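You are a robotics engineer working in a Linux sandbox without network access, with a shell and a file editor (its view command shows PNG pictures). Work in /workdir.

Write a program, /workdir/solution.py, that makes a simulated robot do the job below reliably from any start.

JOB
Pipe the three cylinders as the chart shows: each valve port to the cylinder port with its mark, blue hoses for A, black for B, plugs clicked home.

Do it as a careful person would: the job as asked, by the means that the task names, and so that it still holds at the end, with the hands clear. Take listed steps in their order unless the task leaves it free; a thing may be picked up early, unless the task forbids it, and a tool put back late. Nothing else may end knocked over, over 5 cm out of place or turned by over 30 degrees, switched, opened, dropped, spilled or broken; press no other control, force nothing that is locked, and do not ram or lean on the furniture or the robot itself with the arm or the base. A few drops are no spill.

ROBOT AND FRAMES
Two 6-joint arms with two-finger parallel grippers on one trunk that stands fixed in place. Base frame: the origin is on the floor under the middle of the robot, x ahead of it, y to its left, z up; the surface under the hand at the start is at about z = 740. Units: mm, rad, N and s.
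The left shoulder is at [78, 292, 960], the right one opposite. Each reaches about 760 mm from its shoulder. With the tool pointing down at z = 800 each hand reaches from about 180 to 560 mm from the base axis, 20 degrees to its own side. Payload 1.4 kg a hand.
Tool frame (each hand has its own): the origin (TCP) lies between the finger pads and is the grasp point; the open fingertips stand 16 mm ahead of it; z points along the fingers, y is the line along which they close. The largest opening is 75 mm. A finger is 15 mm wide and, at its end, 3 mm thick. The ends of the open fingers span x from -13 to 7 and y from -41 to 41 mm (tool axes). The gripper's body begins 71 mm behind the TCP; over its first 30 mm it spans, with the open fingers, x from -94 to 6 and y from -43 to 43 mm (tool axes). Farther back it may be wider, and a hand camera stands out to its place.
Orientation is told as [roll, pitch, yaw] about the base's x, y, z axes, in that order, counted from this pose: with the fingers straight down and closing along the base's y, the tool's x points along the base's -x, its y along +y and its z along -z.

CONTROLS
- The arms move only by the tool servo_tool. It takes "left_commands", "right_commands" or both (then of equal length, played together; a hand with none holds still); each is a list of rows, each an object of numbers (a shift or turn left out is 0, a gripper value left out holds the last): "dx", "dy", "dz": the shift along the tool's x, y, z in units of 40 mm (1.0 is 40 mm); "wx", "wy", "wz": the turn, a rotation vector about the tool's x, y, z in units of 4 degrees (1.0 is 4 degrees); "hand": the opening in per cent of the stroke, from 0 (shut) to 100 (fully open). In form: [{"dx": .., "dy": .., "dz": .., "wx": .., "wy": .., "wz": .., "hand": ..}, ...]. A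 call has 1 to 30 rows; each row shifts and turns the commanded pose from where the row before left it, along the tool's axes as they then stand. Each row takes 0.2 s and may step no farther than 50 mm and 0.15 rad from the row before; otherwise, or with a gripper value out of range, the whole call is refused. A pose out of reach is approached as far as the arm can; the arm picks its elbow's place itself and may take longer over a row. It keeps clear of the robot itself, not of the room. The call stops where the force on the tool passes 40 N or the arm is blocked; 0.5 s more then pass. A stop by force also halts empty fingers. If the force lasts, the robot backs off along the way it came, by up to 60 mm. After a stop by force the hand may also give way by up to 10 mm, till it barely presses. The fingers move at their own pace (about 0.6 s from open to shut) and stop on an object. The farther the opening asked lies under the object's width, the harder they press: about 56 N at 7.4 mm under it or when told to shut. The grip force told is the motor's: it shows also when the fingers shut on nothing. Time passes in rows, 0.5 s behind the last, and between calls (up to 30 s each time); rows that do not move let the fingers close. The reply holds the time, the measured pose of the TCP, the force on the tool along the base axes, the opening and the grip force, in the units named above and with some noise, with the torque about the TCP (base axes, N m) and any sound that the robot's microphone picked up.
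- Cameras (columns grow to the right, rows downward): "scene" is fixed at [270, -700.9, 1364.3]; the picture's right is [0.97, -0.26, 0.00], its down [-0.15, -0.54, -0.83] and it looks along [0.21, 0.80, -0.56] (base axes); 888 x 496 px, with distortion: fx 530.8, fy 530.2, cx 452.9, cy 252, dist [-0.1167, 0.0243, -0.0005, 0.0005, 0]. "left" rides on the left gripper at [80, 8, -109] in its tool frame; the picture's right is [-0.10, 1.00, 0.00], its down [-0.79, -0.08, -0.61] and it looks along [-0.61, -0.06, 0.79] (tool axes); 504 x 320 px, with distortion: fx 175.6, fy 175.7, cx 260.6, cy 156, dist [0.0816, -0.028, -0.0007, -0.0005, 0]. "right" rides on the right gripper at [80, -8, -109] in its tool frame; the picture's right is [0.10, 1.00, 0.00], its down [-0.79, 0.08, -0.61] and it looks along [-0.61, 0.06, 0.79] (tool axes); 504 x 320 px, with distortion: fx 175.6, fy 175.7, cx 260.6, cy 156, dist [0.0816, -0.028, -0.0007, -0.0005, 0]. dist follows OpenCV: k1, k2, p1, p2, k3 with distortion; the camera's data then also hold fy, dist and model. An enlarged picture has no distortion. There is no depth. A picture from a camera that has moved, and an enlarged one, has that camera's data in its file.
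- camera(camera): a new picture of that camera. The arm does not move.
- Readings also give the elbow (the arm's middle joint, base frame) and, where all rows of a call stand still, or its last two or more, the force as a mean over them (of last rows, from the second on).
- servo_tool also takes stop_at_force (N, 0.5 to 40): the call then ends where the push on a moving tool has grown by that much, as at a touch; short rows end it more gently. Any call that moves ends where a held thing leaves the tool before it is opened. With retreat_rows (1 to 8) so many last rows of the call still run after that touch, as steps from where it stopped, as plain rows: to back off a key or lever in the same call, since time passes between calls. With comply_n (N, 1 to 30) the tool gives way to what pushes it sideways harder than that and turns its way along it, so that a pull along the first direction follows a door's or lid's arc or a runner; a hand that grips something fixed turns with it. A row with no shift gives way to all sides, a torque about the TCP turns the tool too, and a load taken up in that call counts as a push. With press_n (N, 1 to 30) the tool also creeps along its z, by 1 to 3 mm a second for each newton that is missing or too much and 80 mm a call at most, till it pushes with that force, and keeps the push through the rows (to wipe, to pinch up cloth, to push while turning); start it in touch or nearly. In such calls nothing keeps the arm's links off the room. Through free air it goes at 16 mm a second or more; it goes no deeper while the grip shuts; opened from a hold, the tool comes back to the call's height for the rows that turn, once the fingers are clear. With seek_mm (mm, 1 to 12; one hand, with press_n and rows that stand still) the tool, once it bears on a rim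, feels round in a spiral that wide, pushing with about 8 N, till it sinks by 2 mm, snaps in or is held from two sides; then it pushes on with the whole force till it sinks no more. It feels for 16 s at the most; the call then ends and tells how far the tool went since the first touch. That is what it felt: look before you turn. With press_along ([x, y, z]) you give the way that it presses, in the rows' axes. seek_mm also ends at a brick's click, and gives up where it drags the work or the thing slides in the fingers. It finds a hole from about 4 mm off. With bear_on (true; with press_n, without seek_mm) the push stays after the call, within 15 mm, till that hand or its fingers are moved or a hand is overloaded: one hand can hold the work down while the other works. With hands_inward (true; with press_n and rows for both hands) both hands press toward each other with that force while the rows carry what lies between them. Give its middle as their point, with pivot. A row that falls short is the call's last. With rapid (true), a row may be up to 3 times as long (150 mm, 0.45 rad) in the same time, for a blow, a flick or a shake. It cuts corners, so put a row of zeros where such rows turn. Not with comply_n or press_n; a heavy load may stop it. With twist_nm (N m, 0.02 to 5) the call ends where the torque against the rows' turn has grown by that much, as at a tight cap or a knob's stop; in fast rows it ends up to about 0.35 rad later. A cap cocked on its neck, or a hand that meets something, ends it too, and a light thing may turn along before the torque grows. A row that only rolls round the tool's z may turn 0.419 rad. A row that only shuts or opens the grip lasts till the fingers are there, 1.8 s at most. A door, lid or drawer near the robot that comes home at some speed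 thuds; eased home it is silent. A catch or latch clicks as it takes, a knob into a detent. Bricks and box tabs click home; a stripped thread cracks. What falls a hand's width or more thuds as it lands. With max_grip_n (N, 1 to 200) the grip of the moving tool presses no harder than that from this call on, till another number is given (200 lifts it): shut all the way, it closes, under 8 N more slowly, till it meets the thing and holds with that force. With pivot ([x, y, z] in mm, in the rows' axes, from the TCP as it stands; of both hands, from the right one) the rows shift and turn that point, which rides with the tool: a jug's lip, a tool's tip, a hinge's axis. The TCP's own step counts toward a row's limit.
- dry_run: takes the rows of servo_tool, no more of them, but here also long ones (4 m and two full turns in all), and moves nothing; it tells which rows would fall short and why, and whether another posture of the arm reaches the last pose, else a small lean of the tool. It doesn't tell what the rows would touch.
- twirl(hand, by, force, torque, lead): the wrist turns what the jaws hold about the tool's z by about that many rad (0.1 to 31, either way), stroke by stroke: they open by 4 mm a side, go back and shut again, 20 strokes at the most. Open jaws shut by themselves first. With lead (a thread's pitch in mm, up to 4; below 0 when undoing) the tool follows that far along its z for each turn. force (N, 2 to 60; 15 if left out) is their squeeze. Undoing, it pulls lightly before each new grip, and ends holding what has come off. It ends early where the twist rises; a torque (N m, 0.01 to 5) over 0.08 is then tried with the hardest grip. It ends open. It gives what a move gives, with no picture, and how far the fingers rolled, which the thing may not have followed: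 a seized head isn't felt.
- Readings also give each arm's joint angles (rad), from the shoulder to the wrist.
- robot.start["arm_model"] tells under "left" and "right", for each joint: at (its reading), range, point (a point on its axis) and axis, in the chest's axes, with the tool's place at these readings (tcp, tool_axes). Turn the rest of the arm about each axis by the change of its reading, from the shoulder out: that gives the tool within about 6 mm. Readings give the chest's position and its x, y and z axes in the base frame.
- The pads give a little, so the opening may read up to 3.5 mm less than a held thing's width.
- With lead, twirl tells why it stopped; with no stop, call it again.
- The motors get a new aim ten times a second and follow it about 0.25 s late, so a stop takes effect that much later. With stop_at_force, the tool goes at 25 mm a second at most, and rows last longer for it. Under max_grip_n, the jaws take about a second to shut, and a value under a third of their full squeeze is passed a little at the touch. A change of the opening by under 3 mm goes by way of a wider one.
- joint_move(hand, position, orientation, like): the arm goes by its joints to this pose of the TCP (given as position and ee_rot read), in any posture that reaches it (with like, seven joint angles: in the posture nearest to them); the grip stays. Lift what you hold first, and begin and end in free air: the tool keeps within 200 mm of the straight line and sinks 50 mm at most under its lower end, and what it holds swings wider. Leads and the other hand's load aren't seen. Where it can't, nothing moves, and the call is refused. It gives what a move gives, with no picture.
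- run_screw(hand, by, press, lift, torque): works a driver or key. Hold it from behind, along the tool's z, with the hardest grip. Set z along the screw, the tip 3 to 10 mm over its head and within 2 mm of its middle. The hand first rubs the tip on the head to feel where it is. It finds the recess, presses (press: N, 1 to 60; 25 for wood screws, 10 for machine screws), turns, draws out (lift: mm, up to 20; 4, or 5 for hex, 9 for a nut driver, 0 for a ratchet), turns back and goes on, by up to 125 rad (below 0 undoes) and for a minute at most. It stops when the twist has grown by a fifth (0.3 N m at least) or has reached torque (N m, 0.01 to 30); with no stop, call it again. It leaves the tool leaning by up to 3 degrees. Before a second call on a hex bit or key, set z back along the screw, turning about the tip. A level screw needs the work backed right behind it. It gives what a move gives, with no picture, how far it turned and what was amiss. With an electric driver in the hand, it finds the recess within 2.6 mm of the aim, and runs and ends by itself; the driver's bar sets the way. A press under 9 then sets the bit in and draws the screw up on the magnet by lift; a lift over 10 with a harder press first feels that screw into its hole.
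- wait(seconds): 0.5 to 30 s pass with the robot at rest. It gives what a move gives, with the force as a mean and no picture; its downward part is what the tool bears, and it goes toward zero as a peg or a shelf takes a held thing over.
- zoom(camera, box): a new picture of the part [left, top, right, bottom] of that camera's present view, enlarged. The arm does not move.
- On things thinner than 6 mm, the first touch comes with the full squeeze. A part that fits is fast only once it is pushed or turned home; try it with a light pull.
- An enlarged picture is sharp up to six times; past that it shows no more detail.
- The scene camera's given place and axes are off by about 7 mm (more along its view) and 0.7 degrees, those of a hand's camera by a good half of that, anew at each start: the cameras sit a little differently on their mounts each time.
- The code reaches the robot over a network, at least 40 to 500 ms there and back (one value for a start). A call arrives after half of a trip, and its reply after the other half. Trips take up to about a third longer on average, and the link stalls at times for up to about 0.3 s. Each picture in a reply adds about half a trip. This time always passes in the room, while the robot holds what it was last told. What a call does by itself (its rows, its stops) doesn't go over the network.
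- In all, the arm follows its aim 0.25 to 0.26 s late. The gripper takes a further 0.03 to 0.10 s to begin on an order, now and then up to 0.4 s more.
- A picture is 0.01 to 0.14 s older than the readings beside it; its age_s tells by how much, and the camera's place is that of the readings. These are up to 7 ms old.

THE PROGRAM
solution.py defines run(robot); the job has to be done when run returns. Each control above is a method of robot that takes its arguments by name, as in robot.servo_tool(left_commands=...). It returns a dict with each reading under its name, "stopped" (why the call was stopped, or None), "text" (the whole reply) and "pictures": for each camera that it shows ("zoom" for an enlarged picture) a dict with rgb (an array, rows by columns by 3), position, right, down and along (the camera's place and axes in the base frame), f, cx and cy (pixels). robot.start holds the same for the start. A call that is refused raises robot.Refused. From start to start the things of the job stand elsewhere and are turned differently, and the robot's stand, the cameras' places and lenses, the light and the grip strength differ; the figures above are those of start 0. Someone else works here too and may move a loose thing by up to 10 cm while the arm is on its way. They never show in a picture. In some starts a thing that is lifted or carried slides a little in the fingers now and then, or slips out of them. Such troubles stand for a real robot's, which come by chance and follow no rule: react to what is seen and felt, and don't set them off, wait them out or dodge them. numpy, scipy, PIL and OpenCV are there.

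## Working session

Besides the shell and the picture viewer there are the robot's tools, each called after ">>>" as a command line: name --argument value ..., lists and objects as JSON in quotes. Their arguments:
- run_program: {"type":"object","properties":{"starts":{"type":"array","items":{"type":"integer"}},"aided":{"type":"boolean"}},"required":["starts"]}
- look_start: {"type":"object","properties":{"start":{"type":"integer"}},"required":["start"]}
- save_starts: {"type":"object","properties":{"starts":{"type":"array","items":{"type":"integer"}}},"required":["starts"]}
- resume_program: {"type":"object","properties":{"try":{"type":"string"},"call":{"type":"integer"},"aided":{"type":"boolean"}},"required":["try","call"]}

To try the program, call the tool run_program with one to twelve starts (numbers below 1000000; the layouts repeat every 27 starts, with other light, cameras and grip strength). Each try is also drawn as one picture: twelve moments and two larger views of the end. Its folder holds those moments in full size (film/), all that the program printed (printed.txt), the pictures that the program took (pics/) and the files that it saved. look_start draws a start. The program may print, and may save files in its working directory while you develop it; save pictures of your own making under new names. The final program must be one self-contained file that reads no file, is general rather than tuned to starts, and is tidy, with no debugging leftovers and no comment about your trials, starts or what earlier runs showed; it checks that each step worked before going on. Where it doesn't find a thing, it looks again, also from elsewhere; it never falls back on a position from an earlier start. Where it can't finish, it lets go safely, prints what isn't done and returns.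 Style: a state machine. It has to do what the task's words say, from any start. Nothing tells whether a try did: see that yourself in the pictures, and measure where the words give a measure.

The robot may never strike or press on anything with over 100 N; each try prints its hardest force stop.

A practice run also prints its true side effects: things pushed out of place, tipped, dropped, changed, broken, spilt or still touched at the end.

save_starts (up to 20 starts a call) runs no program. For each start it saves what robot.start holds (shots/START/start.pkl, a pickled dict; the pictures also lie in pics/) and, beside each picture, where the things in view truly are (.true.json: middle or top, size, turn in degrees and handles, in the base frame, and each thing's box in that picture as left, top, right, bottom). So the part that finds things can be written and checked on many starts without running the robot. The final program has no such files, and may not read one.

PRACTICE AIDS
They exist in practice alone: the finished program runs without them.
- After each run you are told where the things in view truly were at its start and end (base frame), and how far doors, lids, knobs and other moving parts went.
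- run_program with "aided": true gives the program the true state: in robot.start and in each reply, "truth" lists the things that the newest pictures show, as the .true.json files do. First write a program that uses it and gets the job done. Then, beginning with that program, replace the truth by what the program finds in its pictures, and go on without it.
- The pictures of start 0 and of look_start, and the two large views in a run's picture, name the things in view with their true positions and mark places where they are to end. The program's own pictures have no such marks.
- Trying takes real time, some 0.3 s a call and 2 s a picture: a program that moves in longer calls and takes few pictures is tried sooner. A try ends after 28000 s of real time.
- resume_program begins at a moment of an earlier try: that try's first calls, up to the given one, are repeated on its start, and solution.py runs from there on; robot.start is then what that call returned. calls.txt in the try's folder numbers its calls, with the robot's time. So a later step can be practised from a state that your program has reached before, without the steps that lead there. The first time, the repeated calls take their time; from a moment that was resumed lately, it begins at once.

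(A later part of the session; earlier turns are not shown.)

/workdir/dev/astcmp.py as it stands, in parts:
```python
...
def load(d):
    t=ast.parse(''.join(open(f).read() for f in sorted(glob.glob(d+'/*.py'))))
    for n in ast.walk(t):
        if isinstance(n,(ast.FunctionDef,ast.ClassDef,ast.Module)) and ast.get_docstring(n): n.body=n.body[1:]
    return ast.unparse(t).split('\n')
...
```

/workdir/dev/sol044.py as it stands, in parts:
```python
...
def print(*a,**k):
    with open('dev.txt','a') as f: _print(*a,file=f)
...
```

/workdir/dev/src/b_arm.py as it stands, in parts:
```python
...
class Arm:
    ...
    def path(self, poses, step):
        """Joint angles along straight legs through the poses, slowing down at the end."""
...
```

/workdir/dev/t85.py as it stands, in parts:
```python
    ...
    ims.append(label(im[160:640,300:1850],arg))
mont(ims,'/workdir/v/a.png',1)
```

View /workdir/runs/045_start101/film.png

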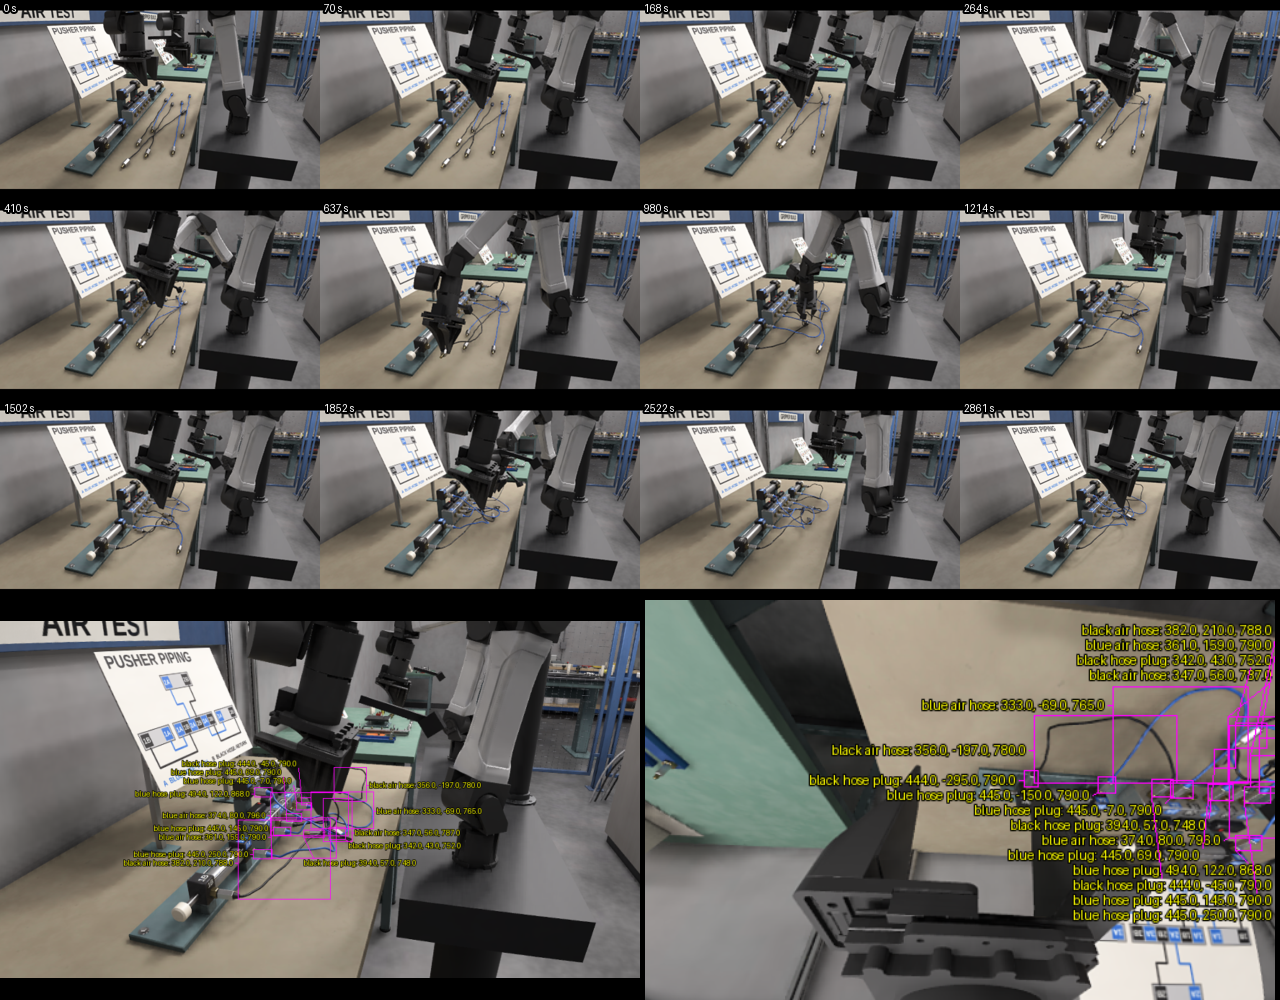

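View /workdir/runs/045_start99/film.png

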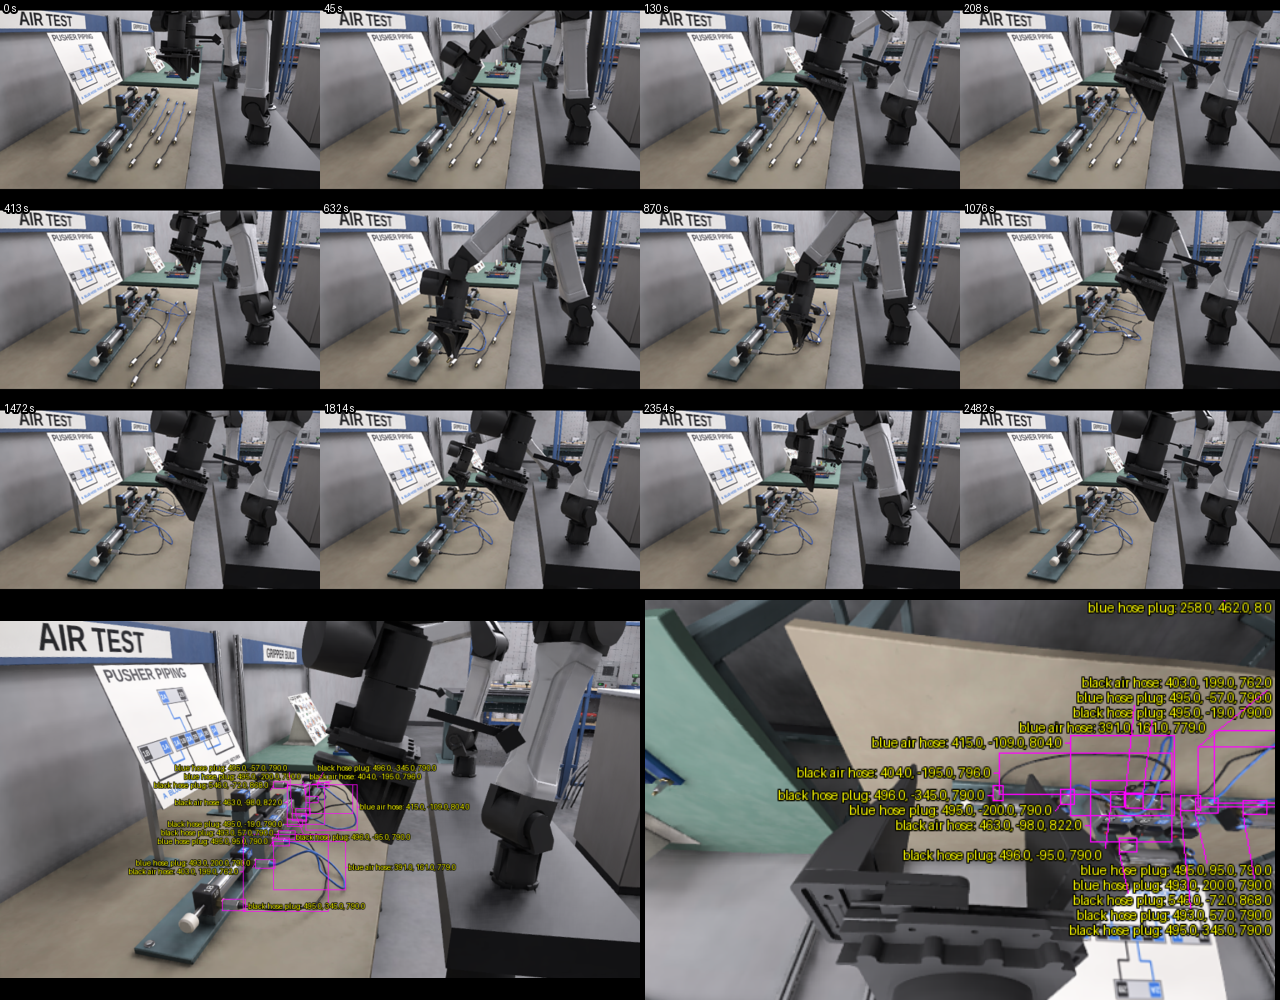

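```bash
cd /workdir/runs; ls 045_start100/film 045_start100 | head -40; ls 045_start100/pics | wc -l; ls 045_start100/pics | tail -6; ls 045_start99/pics | wc -l
```

```text
045_start100:
calls.txt
film
film.png
pics
printed.txt
solution.py

045_start100/film:
00_0s.png
01_41s.png
02_98s.png
03_152s.png
04_242s.png
05_333s.png
06_518s.png
07_708s.png
08_881s.png
09_1032s.png
10_1271s.png
11_1439s.png
648
982_zoom.json
982_zoom.png
983_zoom.json
983_zoom.png
984_zoom.json
984_zoom.png
1664
```

```bash
cd /workdir/dev && cat > t87.py <<'EOF'
import glob,json,cv2,numpy as np,os
def pics(s):
    L=sorted(glob.glob('/workdir/runs/045_start%d/pics/*.png'%s),key=lambda f:int(os.path.basename(f).split('_')[0]))
    return [(int(os.path.basename(f).split('_')[0]),f,json.load(open(f[:-3]+'json'))) for f in L]
def lab(im,t): cv2.putText(im,t,(3,13),0,.45,(0,255,255),1);return im
def mont(I,n,f):
    I=I+[I[0]*0]*(-len(I)%n);cv2.imwrite(f,np.vstack([np.hstack(I[i:i+n]) for i in range(0,len(I),n)]))
for s,lo,hi in((99,380,1050),(101,330,1000)):
    P=pics(s);I=[]
    for k,(n,f,j) in enumerate(P[:-7]):
        if lo<n<hi and 'zoom' not in f and all('zoom' in p[1] for p in P[k+1:k+7]) and P[k+4][0]==n+4 and P[k+5][0]==n+6:
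            I.append(lab(cv2.imread(f)[0:170,40:464].copy(),'%d call %d'%(s,n)))
    mont(I[:18],3,'/workdir/v/f%d.png'%s)
I=[]
for s in(94,96,97,98,100,102,103,104):
    Z=[p for p in pics(s)[-20:]];row=[]
    for k,p in enumerate(Z):
        if 'zoom' in p[1] and k and 'zoom' in Z[k-1][1]:
            im=cv2.imread(p[1]);h,w=im.shape[:2];m=min(h,w)//3;row.append(cv2.resize(im[h//2-m:h//2+m,w//2-m:w//2+m],(118,118),interpolation=cv2.INTER_AREA))
    print(s,len(row));row=(row+[row[0]*0]*12)[:12];lab(row[0],str(s));I+=row
mont(I,12,'/workdir/v/a.png')
EOF
python3 t87.py
```

```text
94 12
96 10
97 12
98 12
100 12
102 12
103 12
104 12
```

View /workdir/v/f99.png

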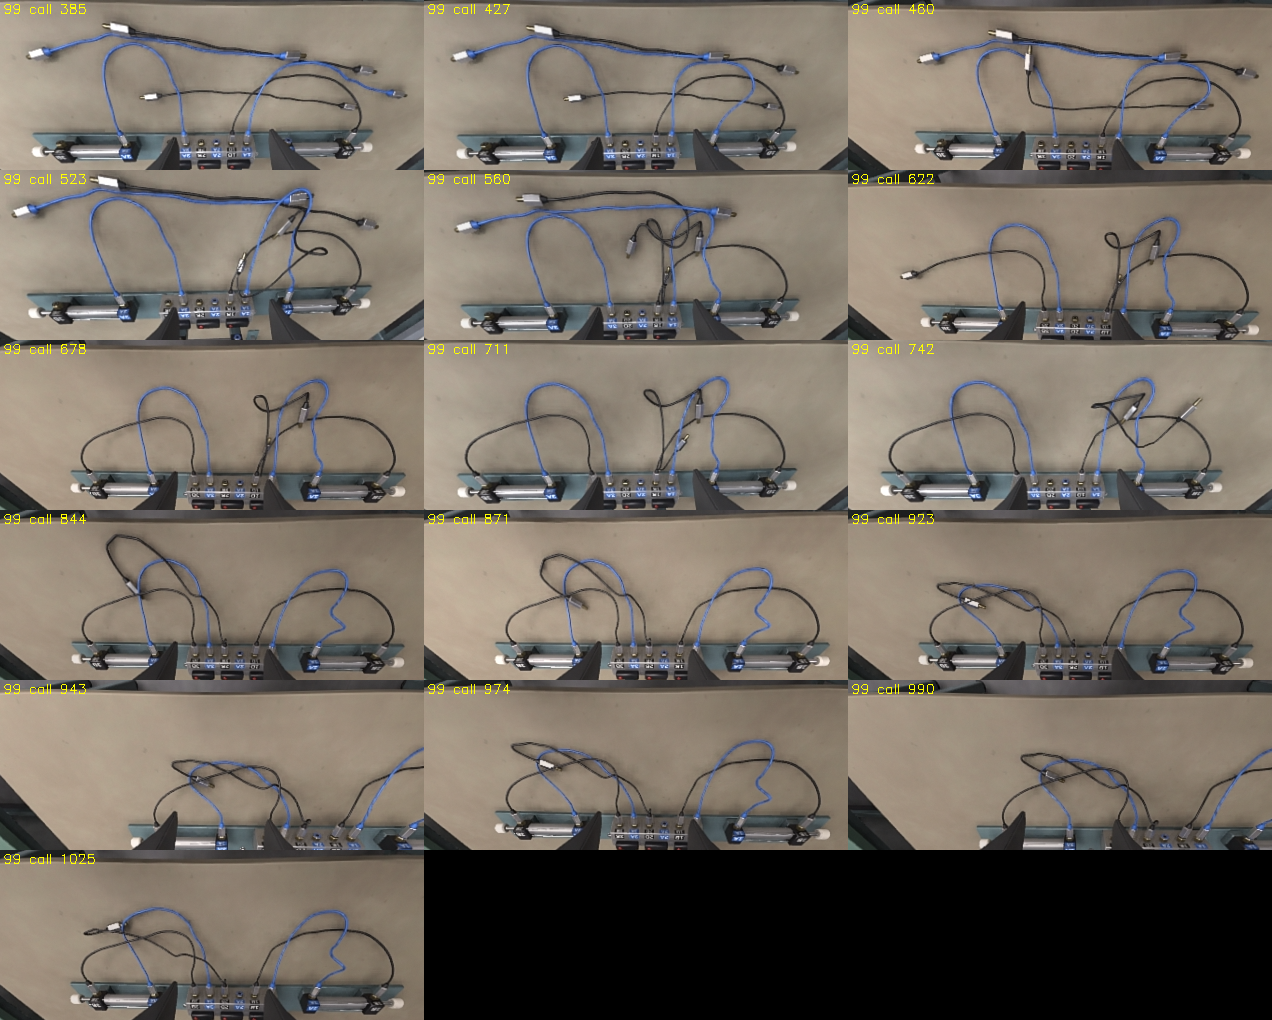

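View /workdir/v/f101.png

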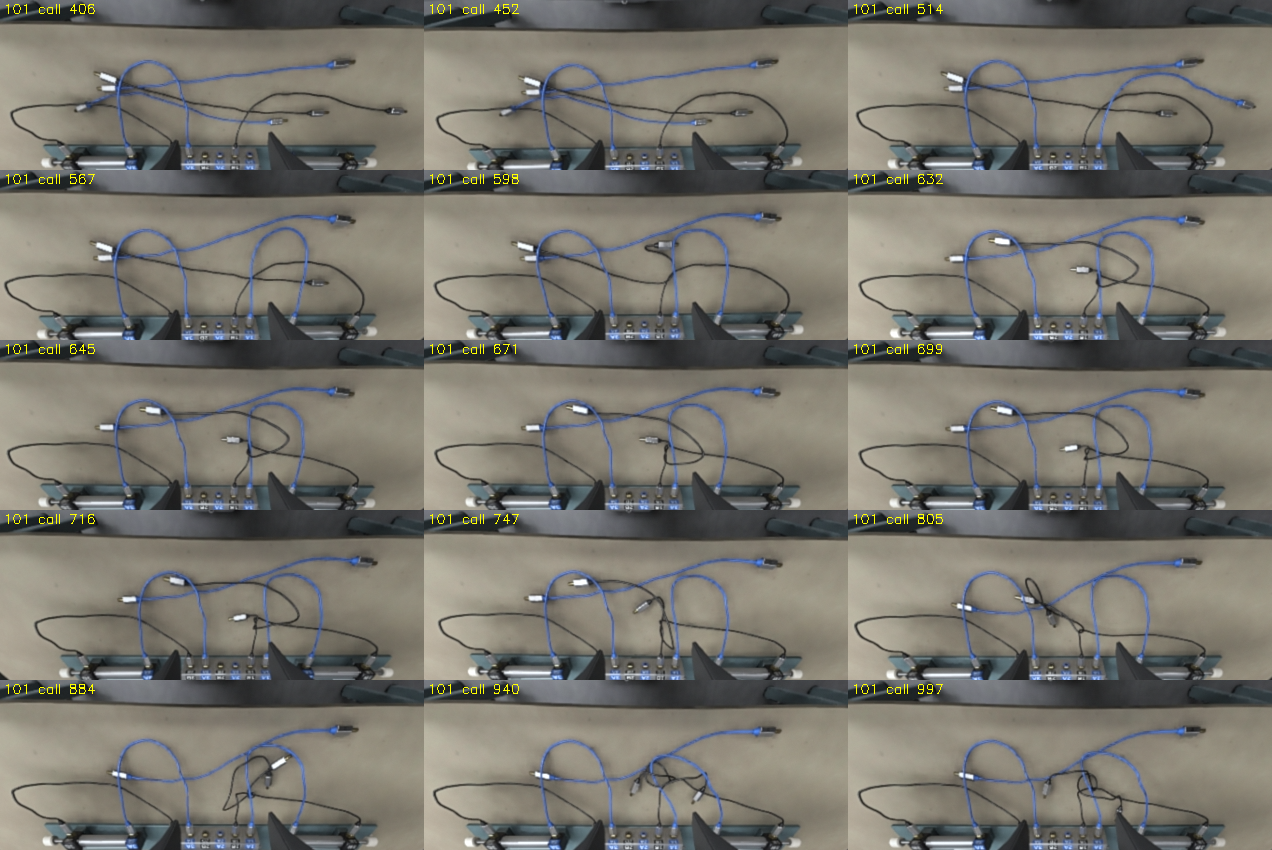

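View /workdir/v/a.png

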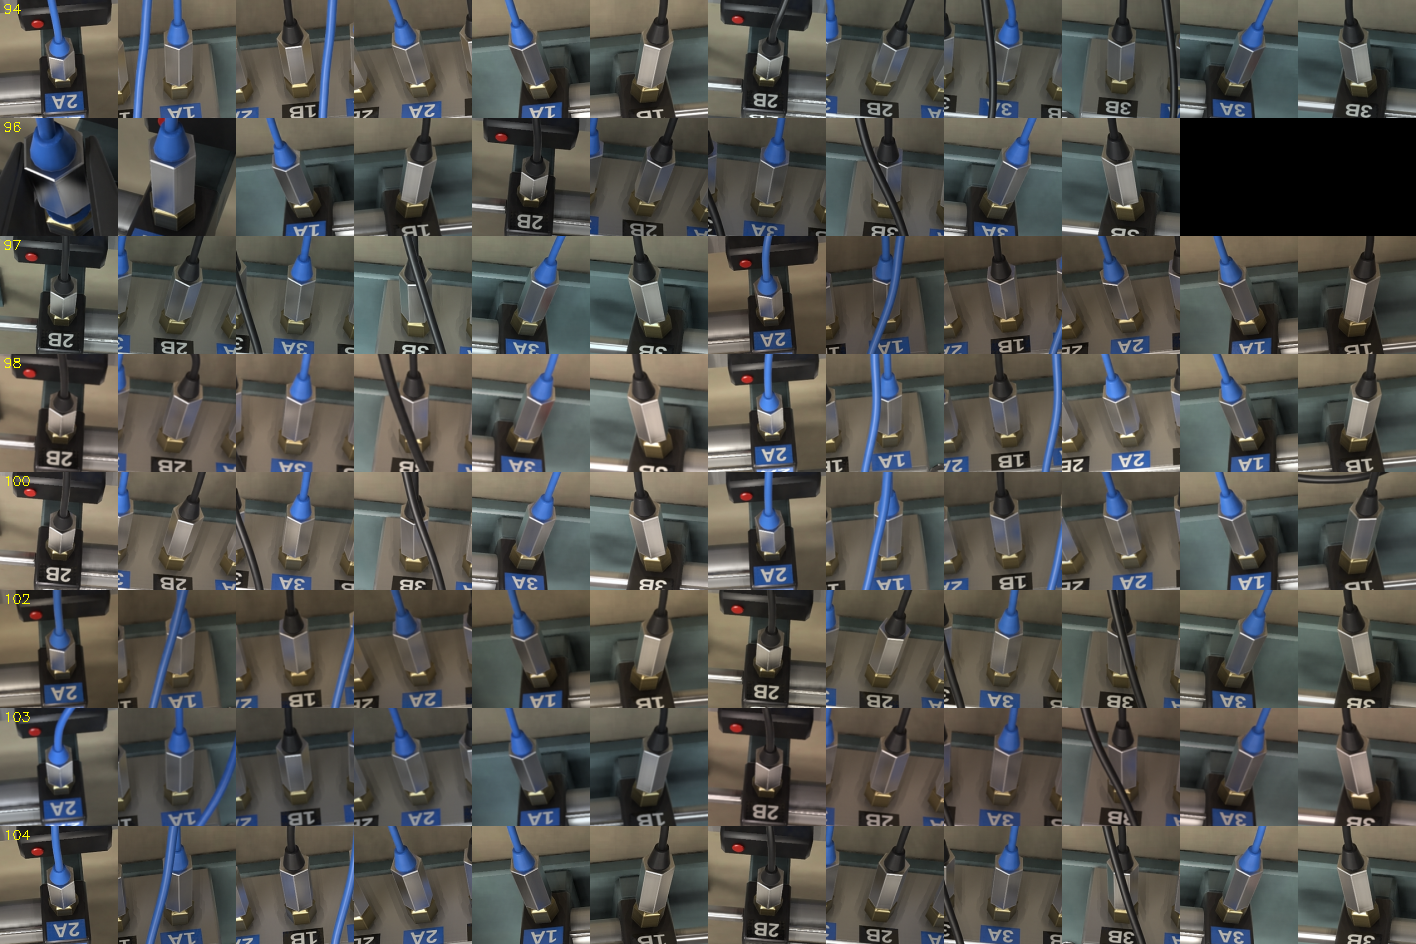

